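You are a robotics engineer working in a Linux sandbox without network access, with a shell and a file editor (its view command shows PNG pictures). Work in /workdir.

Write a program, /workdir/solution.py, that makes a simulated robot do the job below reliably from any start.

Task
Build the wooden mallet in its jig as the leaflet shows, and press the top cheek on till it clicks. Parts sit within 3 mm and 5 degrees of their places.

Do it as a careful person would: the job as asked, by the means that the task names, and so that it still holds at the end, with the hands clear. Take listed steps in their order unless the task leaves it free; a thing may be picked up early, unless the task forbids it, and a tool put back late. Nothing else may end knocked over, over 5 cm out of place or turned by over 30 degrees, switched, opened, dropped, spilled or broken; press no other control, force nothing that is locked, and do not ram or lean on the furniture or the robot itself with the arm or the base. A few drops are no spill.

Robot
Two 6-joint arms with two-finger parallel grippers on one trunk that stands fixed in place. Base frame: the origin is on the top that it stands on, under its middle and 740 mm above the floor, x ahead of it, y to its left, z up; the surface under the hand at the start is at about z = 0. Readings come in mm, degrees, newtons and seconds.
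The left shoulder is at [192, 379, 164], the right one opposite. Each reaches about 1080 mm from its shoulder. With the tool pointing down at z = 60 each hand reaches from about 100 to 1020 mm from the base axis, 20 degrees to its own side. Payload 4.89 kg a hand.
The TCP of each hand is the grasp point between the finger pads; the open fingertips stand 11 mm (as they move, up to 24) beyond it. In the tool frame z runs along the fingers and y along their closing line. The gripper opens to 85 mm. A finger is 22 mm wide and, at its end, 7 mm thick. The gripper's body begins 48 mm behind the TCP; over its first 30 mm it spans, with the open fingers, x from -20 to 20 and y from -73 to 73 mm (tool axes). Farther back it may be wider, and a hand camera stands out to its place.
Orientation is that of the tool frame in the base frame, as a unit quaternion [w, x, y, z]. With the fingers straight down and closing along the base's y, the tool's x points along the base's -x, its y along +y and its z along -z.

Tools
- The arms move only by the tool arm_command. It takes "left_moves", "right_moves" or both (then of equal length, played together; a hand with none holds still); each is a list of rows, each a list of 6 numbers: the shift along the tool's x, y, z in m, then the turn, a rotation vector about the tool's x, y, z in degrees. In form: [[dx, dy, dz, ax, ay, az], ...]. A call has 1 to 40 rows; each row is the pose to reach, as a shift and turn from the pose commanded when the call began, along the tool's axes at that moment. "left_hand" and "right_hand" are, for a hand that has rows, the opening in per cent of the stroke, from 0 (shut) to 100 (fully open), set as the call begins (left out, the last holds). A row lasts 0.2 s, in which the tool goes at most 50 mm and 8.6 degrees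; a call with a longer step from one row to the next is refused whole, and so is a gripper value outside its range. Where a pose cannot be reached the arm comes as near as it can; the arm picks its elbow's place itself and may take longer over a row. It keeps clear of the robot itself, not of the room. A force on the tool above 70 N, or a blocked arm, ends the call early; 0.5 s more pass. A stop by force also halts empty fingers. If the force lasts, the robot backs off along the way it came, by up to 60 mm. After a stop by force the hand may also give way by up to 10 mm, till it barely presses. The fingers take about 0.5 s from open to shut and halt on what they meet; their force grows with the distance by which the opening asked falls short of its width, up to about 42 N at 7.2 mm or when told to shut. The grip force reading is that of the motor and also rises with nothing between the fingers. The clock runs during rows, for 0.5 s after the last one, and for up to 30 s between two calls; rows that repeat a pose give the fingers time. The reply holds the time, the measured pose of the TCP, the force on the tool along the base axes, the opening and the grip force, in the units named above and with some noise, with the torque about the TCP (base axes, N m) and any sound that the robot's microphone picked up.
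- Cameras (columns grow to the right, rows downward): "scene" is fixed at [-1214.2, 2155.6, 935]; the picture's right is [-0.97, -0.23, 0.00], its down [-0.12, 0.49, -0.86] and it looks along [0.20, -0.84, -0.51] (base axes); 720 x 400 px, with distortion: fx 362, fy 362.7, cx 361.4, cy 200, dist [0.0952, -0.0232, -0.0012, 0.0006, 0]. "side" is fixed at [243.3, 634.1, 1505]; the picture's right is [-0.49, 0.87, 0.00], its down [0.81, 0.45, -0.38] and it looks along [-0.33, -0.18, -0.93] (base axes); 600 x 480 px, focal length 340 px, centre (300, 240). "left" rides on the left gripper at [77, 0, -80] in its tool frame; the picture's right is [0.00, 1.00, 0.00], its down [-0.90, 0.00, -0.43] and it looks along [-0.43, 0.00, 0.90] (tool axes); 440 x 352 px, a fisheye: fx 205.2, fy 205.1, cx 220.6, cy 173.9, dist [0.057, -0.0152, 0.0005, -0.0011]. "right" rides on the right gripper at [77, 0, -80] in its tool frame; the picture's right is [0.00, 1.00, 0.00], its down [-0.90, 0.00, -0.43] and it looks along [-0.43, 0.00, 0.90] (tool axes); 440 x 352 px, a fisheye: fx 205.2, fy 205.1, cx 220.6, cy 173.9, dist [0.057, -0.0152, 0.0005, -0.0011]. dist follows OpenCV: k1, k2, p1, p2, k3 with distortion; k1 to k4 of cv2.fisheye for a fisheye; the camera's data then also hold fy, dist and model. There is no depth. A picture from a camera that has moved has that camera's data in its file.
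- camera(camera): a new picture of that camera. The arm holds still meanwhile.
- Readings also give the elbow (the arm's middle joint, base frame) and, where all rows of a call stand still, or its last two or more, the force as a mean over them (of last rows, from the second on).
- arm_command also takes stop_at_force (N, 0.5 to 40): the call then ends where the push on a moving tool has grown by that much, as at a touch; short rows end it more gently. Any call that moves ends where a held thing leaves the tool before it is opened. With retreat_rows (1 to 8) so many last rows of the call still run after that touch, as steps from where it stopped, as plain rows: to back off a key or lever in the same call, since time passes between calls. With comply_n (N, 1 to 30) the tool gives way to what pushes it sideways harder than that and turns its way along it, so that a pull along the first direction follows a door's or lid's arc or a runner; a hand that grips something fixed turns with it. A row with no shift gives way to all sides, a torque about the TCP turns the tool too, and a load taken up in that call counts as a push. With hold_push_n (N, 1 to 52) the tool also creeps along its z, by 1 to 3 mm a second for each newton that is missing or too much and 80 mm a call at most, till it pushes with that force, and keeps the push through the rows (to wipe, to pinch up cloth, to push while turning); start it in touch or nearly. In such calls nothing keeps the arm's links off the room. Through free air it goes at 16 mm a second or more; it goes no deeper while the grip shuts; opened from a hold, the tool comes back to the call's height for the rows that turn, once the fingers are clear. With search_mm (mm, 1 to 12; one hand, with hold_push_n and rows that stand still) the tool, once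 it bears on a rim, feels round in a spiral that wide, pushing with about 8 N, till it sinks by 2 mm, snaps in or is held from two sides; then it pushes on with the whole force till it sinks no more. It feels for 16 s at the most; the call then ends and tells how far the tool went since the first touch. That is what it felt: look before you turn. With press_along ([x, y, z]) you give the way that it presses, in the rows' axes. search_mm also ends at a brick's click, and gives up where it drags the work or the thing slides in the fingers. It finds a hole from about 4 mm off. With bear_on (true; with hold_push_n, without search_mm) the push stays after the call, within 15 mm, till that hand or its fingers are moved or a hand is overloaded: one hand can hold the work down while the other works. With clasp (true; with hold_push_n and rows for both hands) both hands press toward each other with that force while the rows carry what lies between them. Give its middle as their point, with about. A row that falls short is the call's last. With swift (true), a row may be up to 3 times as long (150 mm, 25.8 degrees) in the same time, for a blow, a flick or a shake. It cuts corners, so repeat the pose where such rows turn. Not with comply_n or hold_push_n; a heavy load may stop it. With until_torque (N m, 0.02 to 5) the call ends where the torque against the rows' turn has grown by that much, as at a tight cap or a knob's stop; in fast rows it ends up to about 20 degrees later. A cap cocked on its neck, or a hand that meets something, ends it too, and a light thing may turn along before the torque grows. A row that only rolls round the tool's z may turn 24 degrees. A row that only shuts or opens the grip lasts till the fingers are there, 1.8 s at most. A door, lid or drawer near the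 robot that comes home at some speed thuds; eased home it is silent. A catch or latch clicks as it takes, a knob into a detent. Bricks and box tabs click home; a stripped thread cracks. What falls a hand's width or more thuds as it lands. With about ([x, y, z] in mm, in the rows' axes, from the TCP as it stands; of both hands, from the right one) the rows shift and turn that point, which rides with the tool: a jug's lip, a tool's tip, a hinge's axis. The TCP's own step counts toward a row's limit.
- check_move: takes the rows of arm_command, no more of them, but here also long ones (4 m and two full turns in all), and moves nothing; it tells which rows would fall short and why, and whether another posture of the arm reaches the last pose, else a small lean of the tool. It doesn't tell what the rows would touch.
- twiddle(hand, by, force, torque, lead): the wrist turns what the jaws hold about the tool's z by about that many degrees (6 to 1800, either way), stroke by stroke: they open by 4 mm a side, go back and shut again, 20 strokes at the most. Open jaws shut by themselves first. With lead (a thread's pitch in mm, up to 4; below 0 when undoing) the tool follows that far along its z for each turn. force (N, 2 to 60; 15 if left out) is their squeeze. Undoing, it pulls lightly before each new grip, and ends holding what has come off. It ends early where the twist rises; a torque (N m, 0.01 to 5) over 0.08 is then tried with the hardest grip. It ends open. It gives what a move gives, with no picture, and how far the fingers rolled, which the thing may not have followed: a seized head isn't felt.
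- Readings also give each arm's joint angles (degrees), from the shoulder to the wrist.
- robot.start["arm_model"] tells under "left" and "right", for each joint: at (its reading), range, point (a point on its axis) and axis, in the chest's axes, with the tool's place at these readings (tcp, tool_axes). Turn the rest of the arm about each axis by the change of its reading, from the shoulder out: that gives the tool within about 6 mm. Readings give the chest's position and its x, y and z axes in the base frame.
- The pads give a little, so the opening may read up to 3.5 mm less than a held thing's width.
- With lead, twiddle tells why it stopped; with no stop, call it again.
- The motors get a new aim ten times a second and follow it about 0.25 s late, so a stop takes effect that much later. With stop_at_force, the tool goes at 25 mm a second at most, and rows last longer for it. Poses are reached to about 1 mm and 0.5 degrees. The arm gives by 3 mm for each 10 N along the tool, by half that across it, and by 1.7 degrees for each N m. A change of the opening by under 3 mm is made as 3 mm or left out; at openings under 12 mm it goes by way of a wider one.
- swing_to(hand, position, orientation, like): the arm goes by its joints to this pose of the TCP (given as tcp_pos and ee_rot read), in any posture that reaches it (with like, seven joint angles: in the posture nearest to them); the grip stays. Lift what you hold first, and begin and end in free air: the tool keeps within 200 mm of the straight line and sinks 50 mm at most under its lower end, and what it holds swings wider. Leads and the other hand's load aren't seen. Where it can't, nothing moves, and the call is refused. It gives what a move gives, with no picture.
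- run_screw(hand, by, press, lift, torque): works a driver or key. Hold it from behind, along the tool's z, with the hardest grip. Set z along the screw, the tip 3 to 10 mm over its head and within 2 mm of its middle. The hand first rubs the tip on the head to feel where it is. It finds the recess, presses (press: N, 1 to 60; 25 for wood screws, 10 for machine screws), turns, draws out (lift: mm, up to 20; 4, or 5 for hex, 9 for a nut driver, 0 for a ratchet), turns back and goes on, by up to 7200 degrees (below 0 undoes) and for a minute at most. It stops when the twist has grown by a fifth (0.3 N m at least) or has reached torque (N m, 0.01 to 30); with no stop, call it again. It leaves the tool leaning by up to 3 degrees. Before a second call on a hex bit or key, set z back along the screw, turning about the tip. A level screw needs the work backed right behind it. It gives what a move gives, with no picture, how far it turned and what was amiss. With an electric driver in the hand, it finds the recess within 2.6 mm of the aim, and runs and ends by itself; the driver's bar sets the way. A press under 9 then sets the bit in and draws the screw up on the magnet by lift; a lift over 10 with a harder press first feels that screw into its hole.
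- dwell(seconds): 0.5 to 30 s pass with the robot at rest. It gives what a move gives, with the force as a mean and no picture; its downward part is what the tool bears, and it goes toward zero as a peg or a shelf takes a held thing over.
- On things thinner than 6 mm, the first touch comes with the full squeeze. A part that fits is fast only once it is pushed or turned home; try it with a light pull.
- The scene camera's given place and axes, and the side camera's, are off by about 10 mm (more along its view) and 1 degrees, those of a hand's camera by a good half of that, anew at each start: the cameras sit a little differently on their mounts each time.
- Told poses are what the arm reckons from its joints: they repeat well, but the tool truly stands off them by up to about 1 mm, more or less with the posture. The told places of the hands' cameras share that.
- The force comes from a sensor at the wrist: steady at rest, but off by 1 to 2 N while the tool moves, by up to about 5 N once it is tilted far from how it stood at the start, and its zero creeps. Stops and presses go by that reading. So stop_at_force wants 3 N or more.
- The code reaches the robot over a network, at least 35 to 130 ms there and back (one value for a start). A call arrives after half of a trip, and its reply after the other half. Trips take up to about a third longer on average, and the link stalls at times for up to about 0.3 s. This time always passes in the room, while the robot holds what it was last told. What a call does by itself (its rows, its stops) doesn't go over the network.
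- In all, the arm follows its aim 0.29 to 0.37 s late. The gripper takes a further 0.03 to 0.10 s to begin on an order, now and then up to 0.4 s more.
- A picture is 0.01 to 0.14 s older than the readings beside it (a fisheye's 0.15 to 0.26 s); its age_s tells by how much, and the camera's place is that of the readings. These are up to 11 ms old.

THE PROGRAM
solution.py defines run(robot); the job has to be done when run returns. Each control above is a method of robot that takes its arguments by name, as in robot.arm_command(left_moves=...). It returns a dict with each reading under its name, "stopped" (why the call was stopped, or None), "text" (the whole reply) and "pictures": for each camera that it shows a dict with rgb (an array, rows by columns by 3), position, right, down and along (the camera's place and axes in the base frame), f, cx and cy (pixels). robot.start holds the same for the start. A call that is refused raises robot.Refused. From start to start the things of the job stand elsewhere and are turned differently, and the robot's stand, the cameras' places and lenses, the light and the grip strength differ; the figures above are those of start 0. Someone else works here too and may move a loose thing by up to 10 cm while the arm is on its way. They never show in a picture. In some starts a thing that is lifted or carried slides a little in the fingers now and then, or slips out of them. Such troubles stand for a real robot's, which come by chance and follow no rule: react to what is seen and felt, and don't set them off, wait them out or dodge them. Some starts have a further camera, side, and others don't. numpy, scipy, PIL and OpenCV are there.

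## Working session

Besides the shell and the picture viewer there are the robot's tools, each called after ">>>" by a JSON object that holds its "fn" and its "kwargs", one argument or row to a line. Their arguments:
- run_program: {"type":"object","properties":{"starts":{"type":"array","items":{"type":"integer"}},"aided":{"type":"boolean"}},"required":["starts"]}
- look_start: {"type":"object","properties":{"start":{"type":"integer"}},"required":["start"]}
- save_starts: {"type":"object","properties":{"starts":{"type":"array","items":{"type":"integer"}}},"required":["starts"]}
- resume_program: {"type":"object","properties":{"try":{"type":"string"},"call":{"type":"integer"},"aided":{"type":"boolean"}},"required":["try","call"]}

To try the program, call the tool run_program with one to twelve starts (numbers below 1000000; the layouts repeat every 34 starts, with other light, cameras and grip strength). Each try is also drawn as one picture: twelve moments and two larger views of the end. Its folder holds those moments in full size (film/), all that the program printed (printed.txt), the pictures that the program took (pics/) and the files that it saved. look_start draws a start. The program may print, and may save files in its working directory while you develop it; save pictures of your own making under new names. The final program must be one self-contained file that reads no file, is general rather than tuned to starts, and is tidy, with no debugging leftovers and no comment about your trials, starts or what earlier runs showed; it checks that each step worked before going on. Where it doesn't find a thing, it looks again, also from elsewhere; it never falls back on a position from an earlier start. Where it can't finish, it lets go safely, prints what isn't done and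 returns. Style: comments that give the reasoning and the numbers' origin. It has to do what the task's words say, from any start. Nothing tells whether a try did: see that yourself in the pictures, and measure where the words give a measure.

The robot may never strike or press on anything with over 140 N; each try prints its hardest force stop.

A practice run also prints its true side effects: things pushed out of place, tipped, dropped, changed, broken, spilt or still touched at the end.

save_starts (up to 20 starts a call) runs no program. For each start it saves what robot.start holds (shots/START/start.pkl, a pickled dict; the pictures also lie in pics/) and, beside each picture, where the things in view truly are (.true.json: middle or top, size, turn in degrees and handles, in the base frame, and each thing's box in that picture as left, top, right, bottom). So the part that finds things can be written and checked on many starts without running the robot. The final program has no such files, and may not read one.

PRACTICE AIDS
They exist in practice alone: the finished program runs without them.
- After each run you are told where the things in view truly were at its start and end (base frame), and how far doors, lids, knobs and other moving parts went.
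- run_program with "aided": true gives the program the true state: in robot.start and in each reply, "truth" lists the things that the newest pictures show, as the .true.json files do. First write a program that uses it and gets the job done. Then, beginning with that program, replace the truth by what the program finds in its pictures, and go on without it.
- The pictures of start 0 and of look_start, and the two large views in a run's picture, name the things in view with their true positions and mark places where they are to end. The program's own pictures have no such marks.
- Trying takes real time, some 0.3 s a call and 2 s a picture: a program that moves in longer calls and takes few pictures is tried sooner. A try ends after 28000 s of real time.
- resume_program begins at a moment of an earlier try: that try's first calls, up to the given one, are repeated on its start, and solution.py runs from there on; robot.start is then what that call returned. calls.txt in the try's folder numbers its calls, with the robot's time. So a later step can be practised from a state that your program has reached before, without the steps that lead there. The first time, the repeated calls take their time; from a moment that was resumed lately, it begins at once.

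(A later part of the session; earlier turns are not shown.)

>>> {"fn": "run_program", "kwargs": {
  "starts": [245,246,247,248,249,250,251,252,253,254,255,256]
}}

```text
start 245: the program ran to its end; ended at 390 s after 203 calls; force stops 0; side effects: none; picture: runs/036_start245/film.png
truly, at the start (base frame, mm): pegged mallet cheek middle [284.0, 414.0, 25.0], turned -32.0 degrees; mallet core block middle [405.0, 451.0, 10.0], turned 107.0 degrees; mallet core block middle [350.0, -46.0, 10.0], turned -92.0 degrees; mallet handle middle [408.0, 236.0, 9.0], turned -92.0 degrees; smooth mallet cheek middle [197.0, -91.0, 10.0], turned 121.0 degrees; mallet leaflet middle [599.0, 263.0, 133.0], turned -84.0 degrees
truly, at the end (base frame, mm): pegged mallet cheek middle [272.0, 264.0, 37.0], turned -90.0 degrees; mallet core block middle [312.0, 264.0, 41.0], turned -90.0 degrees; mallet core block middle [233.0, 265.0, 41.0], turned -90.0 degrees; mallet handle middle [273.0, 152.0, 40.0], turned -90.0 degrees; smooth mallet cheek middle [272.0, 264.0, 60.0], turned 90.0 degrees; mallet leaflet middle [599.0, 263.0, 133.0], turned -84.0 degrees; spindle knob middle [290.0, -545.0, 166.0], turned -90.0 degrees; drum washer middle [290.0, -545.0, 149.0], turned -90.0 degrees; worn sanding sleeve middle [290.0, -545.0, 106.0], turned -90.0 degrees; new sanding sleeve middle [260.0, -225.0, 38.0], turned -90.0 degrees; sander leaflet middle [599.0, -545.0, 133.0], turned -90.0 degrees; spindle sanding machine middle [291.0, -545.0, 85.0], turned -90.0 degrees
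The mallet is built, and its top cheek has clicked.

start 246: the program ran to its end; ended at 383 s after 209 calls; force stops 0; side effects: none; picture: runs/036_start246/film.png
truly, at the start (base frame, mm): pegged mallet cheek middle [181.0, 680.0, 25.0], turned 172.0 degrees; mallet core block middle [403.0, 591.0, 10.0], turned -11.0 degrees; mallet core block middle [404.0, 116.0, 10.0], turned -105.0 degrees; mallet handle middle [437.0, 387.0, 9.0], turned -93.0 degrees; smooth mallet cheek middle [276.0, 102.0, 10.0], turned -162.0 degrees; new sanding sleeve middle [260.0, -25.0, 38.0], turned -90.0 degrees; spindle knob middle [290.0, -345.0, 166.0], turned -90.0 degrees; drum washer middle [290.0, -345.0, 149.0], turned -90.0 degrees; worn sanding sleeve middle [290.0, -345.0, 106.0], turned -90.0 degrees
truly, at the end (base frame, mm): pegged mallet cheek middle [273.0, 465.0, 37.0], turned 90.0 degrees; mallet core block middle [312.0, 465.0, 41.0], turned -90.0 degrees; mallet core block middle [233.0, 465.0, 41.0], turned -90.0 degrees; mallet handle middle [273.0, 353.0, 40.0], turned -90.0 degrees; smooth mallet cheek middle [273.0, 465.0, 60.0], turned -90.0 degrees; spindle knob middle [290.0, -345.0, 166.0], turned -90.0 degrees; drum washer middle [290.0, -345.0, 149.0], turned -90.0 degrees; worn sanding sleeve middle [290.0, -345.0, 106.0], turned -90.0 degrees; sander leaflet middle [599.0, -345.0, 133.0], turned -90.0 degrees; mallet leaflet middle [615.0, 318.0, 133.0], turned -87.0 degrees; spindle sanding machine middle [291.0, -345.0, 85.0], turned -90.0 degrees
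near block: it did not come up
The mallet is built, and its top cheek has clicked.

start 247: the program ran to its end; ended at 394 s after 200 calls; force stops 0; side effects: none; picture: runs/036_start247/film.png
truly, at the start (base frame, mm): pegged mallet cheek middle [390.0, 476.0, 25.0], turned 173.0 degrees; mallet core block middle [187.0, 358.0, 10.0], turned -89.0 degrees; mallet core block middle [430.0, -73.0, 10.0], turned -87.0 degrees; mallet handle middle [415.0, 154.0, 9.0], turned -93.0 degrees; smooth mallet cheek middle [223.0, -81.0, 10.0], turned 169.0 degrees; mallet leaflet middle [621.0, 237.0, 133.0], turned -87.0 degrees; new sanding sleeve middle [260.0, -225.0, 38.0], turned -90.0 degrees; label feeder middle [301.0, 1000.0, 38.0], turned -90.0 degrees
truly, at the end (base frame, mm): pegged mallet cheek middle [273.0, 264.0, 37.0], turned -90.0 degrees; mallet core block middle [312.0, 264.0, 41.0], turned -90.0 degrees; mallet core block middle [233.0, 264.0, 41.0], turned -90.0 degrees; mallet handle middle [272.0, 152.0, 40.0], turned -90.0 degrees; smooth mallet cheek middle [273.0, 264.0, 60.0], turned 90.0 degrees; mallet leaflet middle [621.0, 237.0, 133.0], turned -87.0 degrees; spindle knob middle [290.0, -545.0, 166.0], turned -90.0 degrees; drum washer middle [290.0, -545.0, 149.0], turned -90.0 degrees; worn sanding sleeve middle [290.0, -545.0, 106.0], turned -90.0 degrees; new sanding sleeve middle [260.0, -225.0, 38.0], turned -90.0 degrees; sander leaflet middle [599.0, -545.0, 133.0], turned -90.0 degrees; spindle sanding machine middle [291.0, -545.0, 85.0], turned -90.0 degrees
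far block: it is not where it was
The mallet is built, and its top cheek has clicked.

start 248: the program ran to its end; ended at 459 s after 225 calls; force stops 0; side effects: none; picture: runs/036_start248/film.png
truly, at the start (base frame, mm): pegged mallet cheek middle [127.0, 694.0, 25.0], turned -118.0 degrees; mallet core block middle [282.0, 721.0, 10.0], turned 77.0 degrees; mallet core block middle [363.0, 216.0, 10.0], turned -117.0 degrees; mallet handle middle [398.0, 467.0, 9.0], turned -84.0 degrees; smooth mallet cheek middle [102.0, 252.0, 10.0], turned 132.0 degrees; mallet leaflet middle [584.0, 475.0, 133.0], turned -96.0 degrees; new sanding sleeve middle [260.0, 75.0, 38.0], turned -90.0 degrees; spindle knob middle [290.0, -245.0, 166.0], turned -90.0 degrees; drum washer middle [290.0, -245.0, 149.0], turned -90.0 degrees; sander leaflet middle [599.0, -245.0, 133.0], turned -90.0 degrees; worn sanding sleeve middle [290.0, -245.0, 106.0], turned -90.0 degrees; spindle sanding machine middle [291.0, -245.0, 85.0], turned -90.0 degrees
truly, at the end (base frame, mm): pegged mallet cheek middle [273.0, 565.0, 37.0], turned -90.0 degrees; mallet core block middle [312.0, 565.0, 41.0], turned -90.0 degrees; mallet core block middle [233.0, 565.0, 41.0], turned -90.0 degrees; mallet handle middle [273.0, 453.0, 40.0], turned -90.0 degrees; smooth mallet cheek middle [273.0, 565.0, 60.0], turned -90.0 degrees; spindle knob middle [290.0, -245.0, 166.0], turned -90.0 degrees; drum washer middle [290.0, -245.0, 149.0], turned -90.0 degrees; mallet leaflet middle [584.0, 475.0, 133.0], turned -96.0 degrees; worn sanding sleeve middle [290.0, -245.0, 106.0], turned -90.0 degrees; sander leaflet middle [599.0, -245.0, 133.0], turned -90.0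 degrees; spindle sanding machine middle [291.0, -245.0, 85.0], turned -90.0 degrees
The mallet is built, and its top cheek has clicked.

start 249: the program ran to its end; ended at 330 s after 182 calls; force stops 0; side effects: none; picture: runs/036_start249/film.png
truly, at the start (base frame, mm): pegged mallet cheek middle [201.0, 642.0, 25.0], turned 152.0 degrees; mallet core block middle [325.0, 550.0, 10.0], turned 22.0 degrees; mallet core block middle [422.0, 46.0, 10.0], turned -130.0 degrees; mallet handle middle [416.0, 322.0, 9.0], turned -84.0 degrees; smooth mallet cheek middle [222.0, 49.0, 10.0], turned -134.0 degrees; new sanding sleeve middle [260.0, -75.0, 38.0], turned -90.0 degrees; mallet leaflet middle [620.0, 306.0, 133.0], turned -91.0 degrees; label feeder middle [301.0, 1150.0, 38.0], turned -90.0 degrees
truly, at the end (base frame, mm): pegged mallet cheek middle [273.0, 416.0, 37.0], turned 90.0 degrees; mallet core block middle [312.0, 416.0, 41.0], turned -90.0 degrees; mallet core block middle [233.0, 415.0, 41.0], turned -90.0 degrees; mallet handle middle [273.0, 302.0, 40.0], turned -90.0 degrees; smooth mallet cheek middle [273.0, 416.0, 60.0], turned -90.0 degrees; spindle knob middle [290.0, -395.0, 166.0], turned -90.0 degrees; drum washer middle [290.0, -395.0, 149.0], turned -90.0 degrees; mallet leaflet middle [620.0, 306.0, 133.0], turned -91.0 degrees; worn sanding sleeve middle [290.0, -395.0, 106.0], turned -90.0 degrees; sander leaflet middle [599.0, -395.0, 133.0], turned -90.0 degrees; spindle sanding machine middle [291.0, -395.0, 85.0], turned -90.0 degrees
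The mallet is built, and its top cheek has clicked.

start 250: the program ran to its end; ended at 367 s after 200 calls; force stops 0; side effects: none; picture: runs/036_start250/film.png
truly, at the start (base frame, mm): pegged mallet cheek middle [231.0, 587.0, 25.0], turned 30.0 degrees; mallet core block middle [354.0, 547.0, 10.0], turned -90.0 degrees; mallet core block middle [421.0, 2.0, 10.0], turned -115.0 degrees; mallet handle middle [421.0, 246.0, 9.0], turned 71.0 degrees; smooth mallet cheek middle [274.0, -5.0, 10.0], turned 68.0 degrees; mallet leaflet middle [627.0, 191.0, 133.0], turned -89.0 degrees; new sanding sleeve middle [260.0, -125.0, 38.0], turned -90.0 degrees
truly, at the end (base frame, mm): pegged mallet cheek middle [273.0, 366.0, 37.0], turned -90.0 degrees; mallet core block middle [312.0, 366.0, 41.0], turned -90.0 degrees; mallet core block middle [234.0, 366.0, 41.0], turned -90.0 degrees; mallet handle middle [273.0, 252.0, 40.0], turned -90.0 degrees; smooth mallet cheek middle [273.0, 366.0, 60.0], turned -90.0 degrees; spindle knob middle [290.0, -445.0, 166.0], turned -90.0 degrees; drum washer middle [290.0, -445.0, 149.0], turned -90.0 degrees; worn sanding sleeve middle [290.0, -445.0, 106.0], turned -90.0 degrees; mallet leaflet middle [627.0, 191.0, 133.0], turned -89.0 degrees; sander leaflet middle [599.0, -445.0, 133.0], turned -90.0 degrees; spindle sanding machine middle [291.0, -445.0, 85.0], turned -90.0 degrees; new sanding sleeve middle [260.0, -125.0, 38.0], turned -90.0 degrees
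The mallet is built, and its top cheek has clicked.

start 251: the program ran to its end; ended at 328 s after 182 calls; force stops 0; side effects: none; picture: runs/036_start251/film.png
truly, at the start (base frame, mm): pegged mallet cheek middle [258.0, 713.0, 25.0], turned 50.0 degrees; mallet core block middle [408.0, 641.0, 10.0], turned -18.0 degrees; mallet core block middle [299.0, 240.0, 10.0], turned -66.0 degrees; mallet handle middle [419.0, 439.0, 9.0], turned -92.0 degrees; smooth mallet cheek middle [134.0, 175.0, 10.0], turned 177.0 degrees; spindle knob middle [290.0, -245.0, 166.0], turned -90.0 degrees; new sanding sleeve middle [260.0, 75.0, 38.0], turned -90.0 degrees; drum washer middle [290.0, -245.0, 149.0], turned -90.0 degrees; worn sanding sleeve middle [290.0, -245.0, 106.0], turned -90.0 degrees; spindle sanding machine middle [291.0, -245.0, 85.0], turned -90.0 degrees; sander leaflet middle [599.0, -245.0, 133.0], turned -90.0 degrees
truly, at the end (base frame, mm): pegged mallet cheek middle [273.0, 565.0, 37.0], turned 90.0 degrees; mallet core block middle [312.0, 565.0, 41.0], turned -90.0 degrees; mallet core block middle [233.0, 565.0, 41.0], turned -90.0 degrees; mallet handle middle [271.0, 452.0, 40.0], turned -91.0 degrees; smooth mallet cheek middle [273.0, 565.0, 60.0], turned -90.0 degrees; spindle knob middle [290.0, -245.0, 166.0], turned -90.0 degrees; drum washer middle [290.0, -245.0, 149.0], turned -90.0 degrees; worn sanding sleeve middle [290.0, -245.0, 106.0], turned -90.0 degrees; mallet leaflet middle [572.0, 412.0, 133.0], turned -94.0 degrees; sander leaflet middle [599.0, -245.0, 133.0], turned -90.0 degrees; spindle sanding machine middle [291.0, -245.0, 85.0], turned -90.0 degrees
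The mallet is built, and its top cheek has clicked.

start 252: the program ran to its end; ended at 497 s after 253 calls; force stops 0; side effects: none; picture: runs/036_start252/film.png
truly, at the start (base frame, mm): pegged mallet cheek middle [211.0, 806.0, 25.0], turned -122.0 degrees; mallet core block middle [184.0, 666.0, 10.0], turned -169.0 degrees; mallet core block middle [472.0, 236.0, 10.0], turned -115.0 degrees; mallet handle middle [405.0, 494.0, 9.0], turned -92.0 degrees; smooth mallet cheek middle [148.0, 171.0, 10.0], turned -90.0 degrees; new sanding sleeve middle [260.0, 75.0, 38.0], turned -90.0 degrees; spindle knob middle [290.0, -245.0, 166.0], turned -90.0 degrees; sander leaflet middle [599.0, -245.0, 133.0], turned -90.0 degrees; worn sanding sleeve middle [290.0, -245.0, 106.0], turned -90.0 degrees; spindle sanding machine middle [291.0, -245.0, 85.0], turned -90.0 degrees
truly, at the end (base frame, mm): pegged mallet cheek middle [273.0, 566.0, 37.0], turned -90.0 degrees; mallet core block middle [312.0, 566.0, 41.0], turned -90.0 degrees; mallet core block middle [234.0, 566.0, 41.0], turned -90.0 degrees; mallet handle middle [272.0, 452.0, 40.0], turned -90.0 degrees; smooth mallet cheek middle [273.0, 566.0, 60.0], turned -90.0 degrees; spindle knob middle [290.0, -245.0, 166.0], turned -90.0 degrees; mallet leaflet middle [556.0, 507.0, 133.0], turned -92.0 degrees; drum washer middle [290.0, -245.0, 149.0], turned -90.0 degrees; worn sanding sleeve middle [290.0, -245.0, 106.0], turned -90.0 degrees; sander leaflet middle [599.0, -245.0, 133.0], turned -90.0 degrees; spindle sanding machine middle [291.0, -245.0, 85.0], turned -90.0 degrees
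far block: it is not where it was
near block: it did not come up
near block: the arm did not get to its goal (stopped in row 5 (left hand): the held thing left the tool; the commanded pose is now the measured one)
The mallet is built, and its top cheek has clicked.

start 253: the program ran to its end; ended at 514 s after 252 calls; force stops 0; side effects: none; picture: runs/036_start253/film.png
truly, at the start (base frame, mm): pegged mallet cheek middle [86.0, 621.0, 25.0], turned 52.0 degrees; mallet core block middle [381.0, 683.0, 10.0], turned -18.0 degrees; mallet core block middle [287.0, 218.0, 10.0], turned -128.0 degrees; mallet handle middle [417.0, 441.0, 9.0], turned 81.0 degrees; smooth mallet cheek middle [102.0, 194.0, 10.0], turned -45.0 degrees; mallet leaflet middle [596.0, 505.0, 133.0], turned -94.0 degrees; spindle knob middle [290.0, -245.0, 166.0], turned -90.0 degrees; drum washer middle [290.0, -245.0, 149.0], turned -90.0 degrees; new sanding sleeve middle [260.0, 75.0, 38.0], turned -90.0 degrees; sander leaflet middle [599.0, -245.0, 133.0], turned -90.0 degrees; worn sanding sleeve middle [290.0, -245.0, 106.0], turned -90.0 degrees; spindle sanding machine middle [291.0, -245.0, 85.0], turned -90.0 degrees
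truly, at the end (base frame, mm): pegged mallet cheek middle [272.0, 565.0, 37.0], turned -90.0 degrees; mallet core block middle [312.0, 565.0, 41.0], turned -90.0 degrees; mallet core block middle [233.0, 565.0, 41.0], turned -90.0 degrees; mallet handle middle [272.0, 453.0, 40.0], turned -90.0 degrees; smooth mallet cheek middle [272.0, 565.0, 60.0], turned -90.0 degrees; spindle knob middle [290.0, -245.0, 166.0], turned -90.0 degrees; drum washer middle [290.0, -245.0, 149.0], turned -90.0 degrees; mallet leaflet middle [596.0, 505.0, 133.0], turned -94.0 degrees; worn sanding sleeve middle [290.0, -245.0, 106.0], turned -90.0 degrees; sander leaflet middle [599.0, -245.0, 133.0], turned -90.0 degrees; spindle sanding machine middle [291.0, -245.0, 85.0], turned -90.0 degrees
near block: it is not between the fingers as it should be
The mallet is built, and its top cheek has clicked.

start 254: the program ran to its end; ended at 331 s after 184 calls; force stops 0; side effects: none; picture: runs/036_start254/film.png
truly, at the start (base frame, mm): pegged mallet cheek middle [209.0, 628.0, 25.0], turned 170.0 degrees; mallet core block middle [489.0, 635.0, 10.0], turned 153.0 degrees; mallet core block middle [393.0, 86.0, 10.0], turned -96.0 degrees; mallet handle middle [401.0, 373.0, 9.0], turned -92.0 degrees; smooth mallet cheek middle [233.0, 109.0, 10.0], turned -23.0 degrees; new sanding sleeve middle [260.0, -25.0, 38.0], turned -90.0 degrees; mallet leaflet middle [573.0, 342.0, 133.0], turned -81.0 degrees; spindle knob middle [290.0, -345.0, 166.0], turned -90.0 degrees; drum washer middle [290.0, -345.0, 149.0], turned -90.0 degrees
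truly, at the end (base frame, mm): pegged mallet cheek middle [273.0, 465.0, 37.0], turned 90.0 degrees; mallet core block middle [311.0, 465.0, 41.0], turned -90.0 degrees; mallet core block middle [233.0, 465.0, 41.0], turned -90.0 degrees; mallet handle middle [272.0, 352.0, 40.0], turned -90.0 degrees; smooth mallet cheek middle [273.0, 465.0, 60.0], turned 90.0 degrees; spindle knob middle [290.0, -345.0, 166.0], turned -90.0 degrees; drum washer middle [290.0, -345.0, 149.0], turned -90.0 degrees; mallet leaflet middle [573.0, 342.0, 133.0], turned -81.0 degrees; worn sanding sleeve middle [290.0, -345.0, 106.0], turned -90.0 degrees; sander leaflet middle [599.0, -345.0, 133.0], turned -90.0 degrees; spindle sanding machine middle [291.0, -345.0, 85.0], turned -90.0 degrees
The mallet is built, and its top cheek has clicked.

start 255: the program ran to its end; ended at 468 s after 246 calls; force stops 0; side effects: none; picture: runs/036_start255/film.png
truly, at the start (base frame, mm): pegged mallet cheek middle [273.0, 703.0, 25.0], turned 121.0 degrees; mallet core block middle [477.0, 573.0, 10.0], turned 17.0 degrees; mallet core block middle [412.0, 190.0, 10.0], turned -64.0 degrees; mallet handle middle [393.0, 406.0, 9.0], turned 90.0 degrees; smooth mallet cheek middle [221.0, 159.0, 10.0], turned 164.0 degrees; new sanding sleeve middle [260.0, 25.0, 38.0], turned -90.0 degrees; mallet leaflet middle [597.0, 303.0, 133.0], turned -83.0 degrees; spindle knob middle [290.0, -295.0, 166.0], turned -90.0 degrees; drum washer middle [290.0, -295.0, 149.0], turned -90.0 degrees; sander leaflet middle [599.0, -295.0, 133.0], turned -90.0 degrees; worn sanding sleeve middle [290.0, -295.0, 106.0], turned -90.0 degrees
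truly, at the end (base frame, mm): pegged mallet cheek middle [273.0, 515.0, 37.0], turned -90.0 degrees; mallet core block middle [312.0, 515.0, 41.0], turned -90.0 degrees; mallet core block middle [233.0, 515.0, 41.0], turned -90.0 degrees; mallet handle middle [272.0, 402.0, 40.0], turned -90.0 degrees; smooth mallet cheek middle [273.0, 515.0, 60.0], turned -90.0 degrees; spindle knob middle [290.0, -295.0, 166.0], turned -90.0 degrees; drum washer middle [290.0, -295.0, 149.0], turned -90.0 degrees; worn sanding sleeve middle [290.0, -295.0, 106.0], turned -90.0 degrees; sander leaflet middle [599.0, -295.0, 133.0], turned -90.0 degrees; spindle sanding machine middle [291.0, -295.0, 85.0], turned -90.0 degrees; mallet leaflet middle [597.0, 303.0, 133.0], turned -83.0 degrees
handle: it did not come up
handle: the arm did not get to its goal (stopped in row 4 (left hand): the held thing left the tool; the commanded pose is now the measured one)
The mallet is built, and its top cheek has clicked.

start 256: the program ran to its end; ended at 538 s after 274 calls; force stops 0; side effects: none; picture: runs/036_start256/film.png
truly, at the start (base frame, mm): pegged mallet cheek middle [88.0, 697.0, 25.0], turned -154.0 degrees; mallet core block middle [296.0, 841.0, 10.0], turned 88.0 degrees; mallet core block middle [322.0, 162.0, 10.0], turned -95.0 degrees; mallet handle middle [401.0, 542.0, 9.0], turned -94.0 degrees; smooth mallet cheek middle [84.0, 223.0, 10.0], turned 180.0 degrees; new sanding sleeve middle [260.0, 75.0, 38.0], turned -90.0 degrees; spindle knob middle [290.0, -245.0, 166.0], turned -90.0 degrees; drum washer middle [290.0, -245.0, 149.0], turned -90.0 degrees; sander leaflet middle [599.0, -245.0, 133.0], turned -90.0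 degrees; worn sanding sleeve middle [290.0, -245.0, 106.0], turned -90.0 degrees; mallet leaflet middle [592.0, 363.0, 133.0], turned -97.0 degrees; spindle sanding machine middle [291.0, -245.0, 85.0], turned -90.0 degrees
truly, at the end (base frame, mm): pegged mallet cheek middle [273.0, 565.0, 37.0], turned -90.0 degrees; mallet core block middle [312.0, 564.0, 41.0], turned -90.0 degrees; mallet core block middle [233.0, 565.0, 41.0], turned -90.0 degrees; mallet handle middle [273.0, 453.0, 40.0], turned -90.0 degrees; smooth mallet cheek middle [273.0, 565.0, 60.0], turned -90.0 degrees; spindle knob middle [290.0, -245.0, 166.0], turned -90.0 degrees; drum washer middle [290.0, -245.0, 149.0], turned -90.0 degrees; worn sanding sleeve middle [290.0, -245.0, 106.0], turned -90.0 degrees; sander leaflet middle [599.0, -245.0, 133.0], turned -90.0 degrees; spindle sanding machine middle [291.0, -245.0, 85.0], turned -90.0 degrees; mallet leaflet middle [592.0, 363.0, 133.0], turned -97.0 degrees
far block: it did not come up
far block: the arm did not get to its goal (stopped in row 12 (left hand): the held thing left the tool; the commanded pose is now the measured one)
handle: it did not come up
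The mallet is built, and its top cheek has clicked.
```

>>> {"fn": "run_program", "kwargs": {
  "starts": [257,258,259,260,261,262,263,264,265,266,267,268]
}}

```text
start 257: the program ran to its end; ended at 352 s after 186 calls; force stops 0; side effects: none; picture: runs/037_start257/film.png
truly, at the start (base frame, mm): pegged mallet cheek middle [260.0, 781.0, 25.0], turned -172.0 degrees; mallet core block middle [392.0, 772.0, 10.0], turned -21.0 degrees; mallet core block middle [465.0, 218.0, 10.0], turned -71.0 degrees; mallet handle middle [397.0, 468.0, 9.0], turned -81.0 degrees; smooth mallet cheek middle [255.0, 232.0, 10.0], turned -86.0 degrees; mallet leaflet middle [620.0, 519.0, 133.0], turned -90.0 degrees; new sanding sleeve middle [260.0, 75.0, 38.0], turned -90.0 degrees; spindle knob middle [290.0, -245.0, 166.0], turned -90.0 degrees; drum washer middle [290.0, -245.0, 149.0], turned -90.0 degrees; worn sanding sleeve middle [290.0, -245.0, 106.0], turned -90.0 degrees; spindle sanding machine middle [291.0, -245.0, 85.0], turned -90.0 degrees
truly, at the end (base frame, mm): pegged mallet cheek middle [273.0, 566.0, 37.0], turned 90.0 degrees; mallet core block middle [312.0, 566.0, 41.0], turned -90.0 degrees; mallet core block middle [233.0, 566.0, 41.0], turned -90.0 degrees; mallet handle middle [272.0, 453.0, 40.0], turned -90.0 degrees; smooth mallet cheek middle [273.0, 566.0, 60.0], turned 90.0 degrees; spindle knob middle [290.0, -245.0, 166.0], turned -90.0 degrees; drum washer middle [290.0, -245.0, 149.0], turned -90.0 degrees; worn sanding sleeve middle [290.0, -245.0, 106.0], turned -90.0 degrees; mallet leaflet middle [620.0, 519.0, 133.0], turned -90.0 degrees; sander leaflet middle [599.0, -245.0, 133.0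], turned -90.0 degrees; spindle sanding machine middle [291.0, -245.0, 85.0], turned -90.0 degrees
The mallet is built, and its top cheek has clicked.

start 258: the program ran to its end; ended at 545 s after 284 calls; force stops 0; side effects: none; picture: runs/037_start258/film.png
truly, at the start (base frame, mm): pegged mallet cheek middle [121.0, 226.0, 25.0], turned 89.0 degrees; mallet core block middle [427.0, 354.0, 10.0], turned -44.0 degrees; mallet core block middle [406.0, -99.0, 10.0], turned -75.0 degrees; mallet handle middle [426.0, 133.0, 9.0], turned -105.0 degrees; smooth mallet cheek middle [196.0, -110.0, 10.0], turned 24.0 degrees; mallet leaflet middle [609.0, 221.0, 133.0], turned -86.0 degrees
truly, at the end (base frame, mm): pegged mallet cheek middle [272.0, 265.0, 37.0], turned 90.0 degrees; mallet core block middle [312.0, 265.0, 41.0], turned -89.0 degrees; mallet core block middle [233.0, 264.0, 41.0], turned -90.0 degrees; mallet handle middle [273.0, 152.0, 40.0], turned -90.0 degrees; smooth mallet cheek middle [272.0, 265.0, 60.0], turned 91.0 degrees; mallet leaflet middle [609.0, 221.0, 133.0], turned -86.0 degrees; spindle knob middle [290.0, -545.0, 166.0], turned -90.0 degrees; drum washer middle [290.0, -545.0, 149.0], turned -90.0 degrees; worn sanding sleeve middle [290.0, -545.0, 106.0], turned -90.0 degrees; new sanding sleeve middle [260.0, -225.0, 38.0], turned -90.0 degrees; sander leaflet middle [599.0, -545.0, 133.0], turned -90.0 degrees; spindle sanding machine middle [291.0, -545.0, 85.0], turned -90.0 degrees
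pegged cheek: it did not come up
pegged cheek: the arm did not get to its goal (stopped in row 6 (left hand): the held thing left the tool; the commanded pose is now the measured one)
The mallet is built, and its top cheek has clicked.

start 259: the program ran to its end; ended at 351 s after 184 calls; force stops 0; side effects: none; picture: runs/037_start259/film.png
truly, at the start (base frame, mm): pegged mallet cheek middle [239.0, 529.0, 25.0], turned 11.0 degrees; mallet core block middle [435.0, 498.0, 10.0], turned 82.0 degrees; mallet core block middle [412.0, 12.0, 10.0], turned -67.0 degrees; mallet handle middle [424.0, 237.0, 9.0], turned -83.0 degrees; smooth mallet cheek middle [180.0, 21.0, 10.0], turned -119.0 degrees; mallet leaflet middle [605.0, 233.0, 133.0], turned -83.0 degrees; new sanding sleeve middle [260.0, -125.0, 38.0], turned -90.0 degrees
truly, at the end (base frame, mm): pegged mallet cheek middle [273.0, 366.0, 37.0], turned -90.0 degrees; mallet core block middle [312.0, 366.0, 41.0], turned -90.0 degrees; mallet core block middle [233.0, 366.0, 41.0], turned -90.0 degrees; mallet handle middle [272.0, 252.0, 40.0], turned -90.0 degrees; smooth mallet cheek middle [273.0, 366.0, 60.0], turned -90.0 degrees; spindle knob middle [290.0, -445.0, 166.0], turned -90.0 degrees; drum washer middle [290.0, -445.0, 149.0], turned -90.0 degrees; mallet leaflet middle [605.0, 233.0, 133.0], turned -83.0 degrees; worn sanding sleeve middle [290.0, -445.0, 106.0], turned -90.0 degrees; sander leaflet middle [599.0, -445.0, 133.0], turned -90.0 degrees; spindle sanding machine middle [291.0, -445.0, 85.0], turned -90.0 degrees; new sanding sleeve middle [260.0, -125.0, 38.0], turned -90.0 degrees
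The mallet is built, and its top cheek has clicked.

start 260: the program ran to its end; ended at 642 s after 345 calls; force stops 0; side effects: none; picture: runs/037_start260/film.png
truly, at the start (base frame, mm): pegged mallet cheek middle [226.0, 735.0, 25.0], turned -142.0 degrees; mallet core block middle [398.0, 739.0, 10.0], turned 61.0 degrees; mallet core block middle [328.0, 190.0, 10.0], turned -59.0 degrees; mallet handle middle [386.0, 497.0, 9.0], turned 96.0 degrees; smooth mallet cheek middle [163.0, 258.0, 10.0], turned 75.0 degrees; mallet leaflet middle [600.0, 481.0, 133.0], turned -90.0 degrees; new sanding sleeve middle [260.0, 75.0, 38.0], turned -90.0 degrees; spindle knob middle [290.0, -245.0, 166.0], turned -90.0 degrees; drum washer middle [290.0, -245.0, 149.0], turned -90.0 degrees; worn sanding sleeve middle [290.0, -245.0, 106.0], turned -90.0 degrees; spindle sanding machine middle [291.0, -245.0, 85.0], turned -90.0 degrees; sander leaflet middle [599.0, -245.0, 133.0], turned -90.0 degrees
truly, at the end (base frame, mm): pegged mallet cheek middle [272.0, 566.0, 37.0], turned 90.0 degrees; mallet core block middle [311.0, 566.0, 41.0], turned -91.0 degrees; mallet core block middle [232.0, 566.0, 41.0], turned -90.0 degrees; mallet handle middle [272.0, 452.0, 40.0], turned -90.0 degrees; smooth mallet cheek middle [272.0, 566.0, 60.0], turned 90.0 degrees; spindle knob middle [290.0, -245.0, 166.0], turned -90.0 degrees; drum washer middle [290.0, -245.0, 149.0], turned -90.0 degrees; worn sanding sleeve middle [290.0, -245.0, 106.0], turned -90.0 degrees; mallet leaflet middle [600.0, 481.0, 133.0], turned -90.0 degrees; sander leaflet middle [599.0, -245.0, 133.0], turned -90.0 degrees; spindle sanding machine middle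 [291.0, -245.0, 85.0], turned -90.0 degrees
pegged cheek: it is not where it was
pegged cheek: the arm did not get to its goal (stopped in row 19 (left hand): the held thing left the tool; the commanded pose is now the measured one)
handle: the arm did not get to its goal (stopped in row 5 (left hand): the held thing left the tool; the commanded pose is now the measured one)
handle: it did not come up
The mallet is built, and its top cheek has clicked.

start 261: the program ran to its end; ended at 361 s after 186 calls; force stops 0; side effects: none; picture: runs/037_start261/film.png
truly, at the start (base frame, mm): pegged mallet cheek middle [108.0, 666.0, 25.0], turned -95.0 degrees; mallet core block middle [421.0, 762.0, 10.0], turned -110.0 degrees; mallet core block middle [465.0, 229.0, 10.0], turned -64.0 degrees; mallet handle middle [400.0, 438.0, 9.0], turned -83.0 degrees; smooth mallet cheek middle [214.0, 202.0, 10.0], turned -129.0 degrees; new sanding sleeve middle [260.0, 75.0, 38.0], turned -90.0 degrees; spindle knob middle [290.0, -245.0, 166.0], turned -90.0 degrees; drum washer middle [290.0, -245.0, 149.0], turned -90.0 degrees; worn sanding sleeve middle [290.0, -245.0, 106.0], turned -90.0 degrees; spindle sanding machine middle [291.0, -245.0, 85.0], turned -90.0 degrees; sander leaflet middle [599.0, -245.0, 133.0], turned -90.0 degrees
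truly, at the end (base frame, mm): pegged mallet cheek middle [273.0, 565.0, 37.0], turned -90.0 degrees; mallet core block middle [312.0, 565.0, 41.0], turned -90.0 degrees; mallet core block middle [233.0, 565.0, 41.0], turned -90.0 degrees; mallet handle middle [273.0, 452.0, 40.0], turned -90.0 degrees; smooth mallet cheek middle [273.0, 565.0, 60.0], turned -90.0 degrees; spindle knob middle [290.0, -245.0, 166.0], turned -90.0 degrees; drum washer middle [290.0, -245.0, 149.0], turned -90.0 degrees; worn sanding sleeve middle [290.0, -245.0, 106.0], turned -90.0 degrees; sander leaflet middle [599.0, -245.0, 133.0], turned -90.0 degrees; mallet leaflet middle [635.0, 457.0, 133.0], turned -89.0 degrees; spindle sanding machine middle [291.0, -245.0, 85.0], turned -90.0 degrees
The mallet is built, and its top cheek has clicked.

start 262: the program ran to its end; ended at 377 s after 200 calls; force stops 0; side effects: none; picture: runs/037_start262/film.png
truly, at the start (base frame, mm): pegged mallet cheek middle [230.0, 589.0, 25.0], turned -1.0 degrees; mallet core block middle [404.0, 562.0, 10.0], turned -134.0 degrees; mallet core block middle [350.0, 44.0, 10.0], turned -81.0 degrees; mallet handle middle [447.0, 284.0, 9.0], turned 74.0 degrees; smooth mallet cheek middle [150.0, 87.0, 10.0], turned 108.0 degrees; new sanding sleeve middle [260.0, -75.0, 38.0], turned -90.0 degrees; mallet leaflet middle [627.0, 292.0, 133.0], turned -93.0 degrees
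truly, at the end (base frame, mm): pegged mallet cheek middle [272.0, 415.0, 37.0], turned -90.0 degrees; mallet core block middle [311.0, 415.0, 41.0], turned -90.0 degrees; mallet core block middle [233.0, 415.0, 41.0], turned -90.0 degrees; mallet handle middle [272.0, 302.0, 40.0], turned -90.0 degrees; smooth mallet cheek middle [272.0, 415.0, 60.0], turned 90.0 degrees; spindle knob middle [290.0, -395.0, 166.0], turned -90.0 degrees; drum washer middle [290.0, -395.0, 149.0], turned -90.0 degrees; worn sanding sleeve middle [290.0, -395.0, 106.0], turned -90.0 degrees; mallet leaflet middle [627.0, 292.0, 133.0], turned -93.0 degrees; sander leaflet middle [599.0, -395.0, 133.0], turned -90.0 degrees; spindle sanding machine middle [291.0, -395.0, 85.0], turned -90.0 degrees
The mallet is built, and its top cheek has clicked.

start 263: the program ran to its end; ended at 505 s after 288 calls; force stops 0; side effects: none; picture: runs/037_start263/film.png
truly, at the start (base frame, mm): pegged mallet cheek middle [120.0, 731.0, 25.0], turned -75.0 degrees; mallet core block middle [334.0, 757.0, 10.0], turned -161.0 degrees; mallet core block middle [396.0, 212.0, 10.0], turned -91.0 degrees; mallet handle middle [380.0, 412.0, 9.0], turned -89.0 degrees; smooth mallet cheek middle [273.0, 167.0, 10.0], turned 127.0 degrees; new sanding sleeve middle [260.0, 25.0, 38.0], turned -90.0 degrees; spindle knob middle [290.0, -295.0, 166.0], turned -90.0 degrees; drum washer middle [290.0, -295.0, 149.0], turned -90.0 degrees; worn sanding sleeve middle [290.0, -295.0, 106.0], turned -90.0 degrees
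truly, at the end (base frame, mm): pegged mallet cheek middle [272.0, 516.0, 37.0], turned -90.0 degrees; mallet core block middle [311.0, 516.0, 41.0], turned -90.0 degrees; mallet core block middle [233.0, 516.0, 41.0], turned -90.0 degrees; mallet handle middle [272.0, 403.0, 40.0], turned -90.0 degrees; smooth mallet cheek middle [272.0, 516.0, 60.0], turned -90.0 degrees; spindle knob middle [290.0, -295.0, 166.0], turned -90.0 degrees; drum washer middle [290.0, -295.0, 149.0], turned -90.0 degrees; mallet leaflet middle [566.0, 441.0, 133.0], turned -93.0 degrees; worn sanding sleeve middle [290.0, -295.0, 106.0], turned -90.0 degrees; sander leaflet middle [599.0, -295.0, 133.0], turned -90.0 degrees; spindle sanding machine middle [291.0, -295.0, 85.0], turned -90.0 degrees
far block: the arm did not get to its goal (stopped in row 5 (left hand): the held thing left the tool; the commanded pose is now the measured one)
handle: the fingers met something on their way down
The mallet is built, and its top cheek has clicked.

start 264: the program ran to its end; ended at 631 s after 299 calls; force stops 0; side effects: none; picture: runs/037_start264/film.png
truly, at the start (base frame, mm): pegged mallet cheek middle [256.0, 748.0, 25.0], turned -88.0 degrees; mallet core block middle [392.0, 704.0, 10.0], turned -177.0 degrees; mallet core block middle [270.0, 154.0, 10.0], turned -98.0 degrees; mallet handle middle [412.0, 454.0, 9.0], turned -87.0 degrees; smooth mallet cheek middle [112.0, 247.0, 10.0], turned 110.0 degrees; new sanding sleeve middle [260.0, 75.0, 38.0], turned -90.0 degrees; spindle knob middle [290.0, -245.0, 166.0], turned -90.0 degrees; drum washer middle [290.0, -245.0, 149.0], turned -90.0 degrees; mallet leaflet middle [564.0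, 420.0, 133.0], turned -87.0 degrees; worn sanding sleeve middle [290.0, -245.0, 106.0], turned -90.0 degrees; spindle sanding machine middle [291.0, -245.0, 85.0], turned -90.0 degrees; sander leaflet middle [599.0, -245.0, 133.0], turned -90.0 degrees
truly, at the end (base frame, mm): pegged mallet cheek middle [273.0, 565.0, 37.0], turned 90.0 degrees; mallet core block middle [312.0, 565.0, 41.0], turned -90.0 degrees; mallet core block middle [233.0, 565.0, 41.0], turned -90.0 degrees; mallet handle middle [273.0, 452.0, 40.0], turned -90.0 degrees; smooth mallet cheek middle [273.0, 565.0, 60.0], turned -90.0 degrees; spindle knob middle [290.0, -245.0, 166.0], turned -90.0 degrees; drum washer middle [290.0, -245.0, 149.0], turned -90.0 degrees; worn sanding sleeve middle [290.0, -245.0, 106.0], turned -90.0 degrees; mallet leaflet middle [564.0, 420.0, 133.0], turned -87.0 degrees; sander leaflet middle [599.0, -245.0, 133.0], turned -90.0 degrees; spindle sanding machine middle [291.0, -245.0, 85.0], turned -90.0 degrees
near block: the arm did not get to its goal (stopped in row 10 (left hand): the held thing left the tool; the commanded pose is now the measured one)
The mallet is built, and its top cheek has clicked.

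start 265: the program ran to its end; ended at 314 s after 182 calls; force stops 0; side effects: none; picture: runs/037_start265/film.png
truly, at the start (base frame, mm): pegged mallet cheek middle [174.0, 695.0, 25.0], turned 73.0 degrees; mallet core block middle [309.0, 780.0, 10.0], turned -124.0 degrees; mallet core block middle [438.0, 219.0, 10.0], turned -125.0 degrees; mallet handle middle [419.0, 476.0, 9.0], turned -86.0 degrees; smooth mallet cheek middle [253.0, 174.0, 10.0], turned -122.0 degrees; sander leaflet middle [599.0, -245.0, 133.0], turned -90.0 degrees; mallet leaflet middle [628.0, 421.0, 133.0], turned -90.0 degrees; spindle knob middle [290.0, -245.0, 166.0], turned -90.0 degrees; drum washer middle [290.0, -245.0, 149.0], turned -90.0 degrees; new sanding sleeve middle [260.0, 75.0, 38.0], turned -90.0 degrees; worn sanding sleeve middle [290.0, -245.0, 106.0], turned -90.0 degrees
truly, at the end (base frame, mm): pegged mallet cheek middle [272.0, 566.0, 37.0], turned 90.0 degrees; mallet core block middle [311.0, 566.0, 41.0], turned -90.0 degrees; mallet core block middle [233.0, 566.0, 41.0], turned -89.0 degrees; mallet handle middle [272.0, 453.0, 40.0], turned -90.0 degrees; smooth mallet cheek middle [272.0, 566.0, 60.0], turned -90.0 degrees; spindle knob middle [290.0, -245.0, 166.0], turned -90.0 degrees; drum washer middle [290.0, -245.0, 149.0], turned -90.0 degrees; worn sanding sleeve middle [290.0, -245.0, 106.0], turned -90.0 degrees; sander leaflet middle [599.0, -245.0, 133.0], turned -90.0 degrees; spindle sanding machine middle [291.0, -245.0, 85.0], turned -90.0 degrees; mallet leaflet middle [628.0, 421.0, 133.0], turned -90.0 degrees
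The mallet is built, and its top cheek has clicked.

start 266: the program ran to its end; ended at 406 s after 221 calls; force stops 0; side effects: none; picture: runs/037_start266/film.png
truly, at the start (base frame, mm): pegged mallet cheek middle [191.0, 667.0, 25.0], turned -65.0 degrees; mallet core block middle [463.0, 718.0, 10.0], turned -9.0 degrees; mallet core block middle [397.0, 186.0, 10.0], turned -92.0 degrees; mallet handle middle [422.0, 483.0, 9.0], turned -95.0 degrees; smooth mallet cheek middle [291.0, 201.0, 10.0], turned 158.0 degrees; new sanding sleeve middle [260.0, 75.0, 38.0], turned -90.0 degrees; spindle knob middle [290.0, -245.0, 166.0], turned -90.0 degrees; drum washer middle [290.0, -245.0, 149.0], turned -90.0 degrees; sander leaflet middle [599.0, -245.0, 133.0], turned -90.0 degrees; worn sanding sleeve middle [290.0, -245.0, 106.0], turned -90.0 degrees; spindle sanding machine middle [291.0, -245.0, 85.0], turned -90.0 degrees; mallet leaflet middle [569.0, 407.0, 133.0], turned -89.0 degrees
truly, at the end (base frame, mm): pegged mallet cheek middle [273.0, 566.0, 37.0], turned 90.0 degrees; mallet core block middle [312.0, 566.0, 41.0], turned -90.0 degrees; mallet core block middle [234.0, 566.0, 41.0], turned -90.0 degrees; mallet handle middle [272.0, 453.0, 40.0], turned -91.0 degrees; smooth mallet cheek middle [273.0, 566.0, 60.0], turned -90.0 degrees; spindle knob middle [290.0, -245.0, 166.0], turned -90.0 degrees; drum washer middle [290.0, -245.0, 149.0], turned -90.0 degrees; worn sanding sleeve middle [290.0, -245.0, 106.0], turned -90.0 degrees; mallet leaflet middle [569.0, 407.0, 133.0], turned -89.0 degrees; sander leaflet middle [599.0, -245.0, 133.0], turned -90.0 degrees; spindle sanding machine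 middle [291.0, -245.0, 85.0], turned -90.0 degrees
pegged cheek: it is not where it was
The mallet is built, and its top cheek has clicked.

start 267: the program ran to its end; ended at 393 s after 207 calls; force stops 0; side effects: none; picture: runs/037_start267/film.png
truly, at the start (base frame, mm): pegged mallet cheek middle [154.0, 680.0, 25.0], turned 53.0 degrees; mallet core block middle [337.0, 661.0, 10.0], turned 105.0 degrees; mallet core block middle [337.0, 187.0, 10.0], turned -121.0 degrees; mallet handle middle [415.0, 458.0, 9.0], turned -88.0 degrees; smooth mallet cheek middle [245.0, 199.0, 10.0], turned 172.0 degrees; new sanding sleeve middle [260.0, 75.0, 38.0], turned -90.0 degrees; spindle knob middle [290.0, -245.0, 166.0], turned -90.0 degrees; drum washer middle [290.0, -245.0, 149.0], turned -90.0 degrees; sander leaflet middle [599.0, -245.0, 133.0], turned -90.0 degrees; worn sanding sleeve middle [290.0, -245.0, 106.0], turned -90.0 degrees; spindle sanding machine middle [291.0, -245.0, 85.0], turned -90.0 degrees
truly, at the end (base frame, mm): pegged mallet cheek middle [273.0, 566.0, 37.0], turned 90.0 degrees; mallet core block middle [312.0, 566.0, 41.0], turned -90.0 degrees; mallet core block middle [233.0, 566.0, 41.0], turned -90.0 degrees; mallet handle middle [273.0, 453.0, 40.0], turned -90.0 degrees; smooth mallet cheek middle [273.0, 566.0, 60.0], turned -90.0 degrees; spindle knob middle [290.0, -245.0, 166.0], turned -90.0 degrees; drum washer middle [290.0, -245.0, 149.0], turned -90.0 degrees; mallet leaflet middle [585.0, 479.0, 133.0], turned -82.0 degrees; worn sanding sleeve middle [290.0, -245.0, 106.0], turned -90.0 degrees; sander leaflet middle [599.0, -245.0, 133.0], turned -90.0 degrees;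 spindle sanding machine middle [291.0, -245.0, 85.0], turned -90.0 degrees
The mallet is built, and its top cheek has clicked.

start 268: the program ran to its end; ended at 397 s after 214 calls; force stops 0; side effects: none; picture: runs/037_start268/film.png
truly, at the start (base frame, mm): pegged mallet cheek middle [125.0, 684.0, 25.0], turned 49.0 degrees; mallet core block middle [256.0, 800.0, 10.0], turned -115.0 degrees; mallet core block middle [489.0, 249.0, 10.0], turned -107.0 degrees; mallet handle middle [385.0, 509.0, 9.0], turned -89.0 degrees; smooth mallet cheek middle [126.0, 217.0, 10.0], turned -147.0 degrees; new sanding sleeve middle [260.0, 75.0, 38.0], turned -90.0 degrees; spindle knob middle [290.0, -245.0, 166.0], turned -90.0 degrees; drum washer middle [290.0, -245.0, 149.0], turned -90.0 degrees; sander leaflet middle [599.0, -245.0, 133.0], turned -90.0 degrees; worn sanding sleeve middle [290.0, -245.0, 106.0], turned -90.0 degrees; spindle sanding machine middle [291.0, -245.0, 85.0], turned -90.0 degrees
truly, at the end (base frame, mm): pegged mallet cheek middle [273.0, 565.0, 37.0], turned 90.0 degrees; mallet core block middle [312.0, 566.0, 41.0], turned -90.0 degrees; mallet core block middle [233.0, 566.0, 41.0], turned -90.0 degrees; mallet handle middle [273.0, 453.0, 40.0], turned -90.0 degrees; smooth mallet cheek middle [273.0, 565.0, 60.0], turned -90.0 degrees; spindle knob middle [290.0, -245.0, 166.0], turned -90.0 degrees; drum washer middle [290.0, -245.0, 149.0], turned -90.0 degrees; mallet leaflet middle [595.0, 547.0, 133.0], turned -96.0 degrees; worn sanding sleeve middle [290.0, -245.0, 106.0], turned -90.0 degrees; sander leaflet middle [599.0, -245.0, 133.0], turned -90.0 degrees; spindle sanding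 machine middle [291.0, -245.0, 85.0], turned -90.0 degrees
The mallet is built, and its top cheek has clicked.
```

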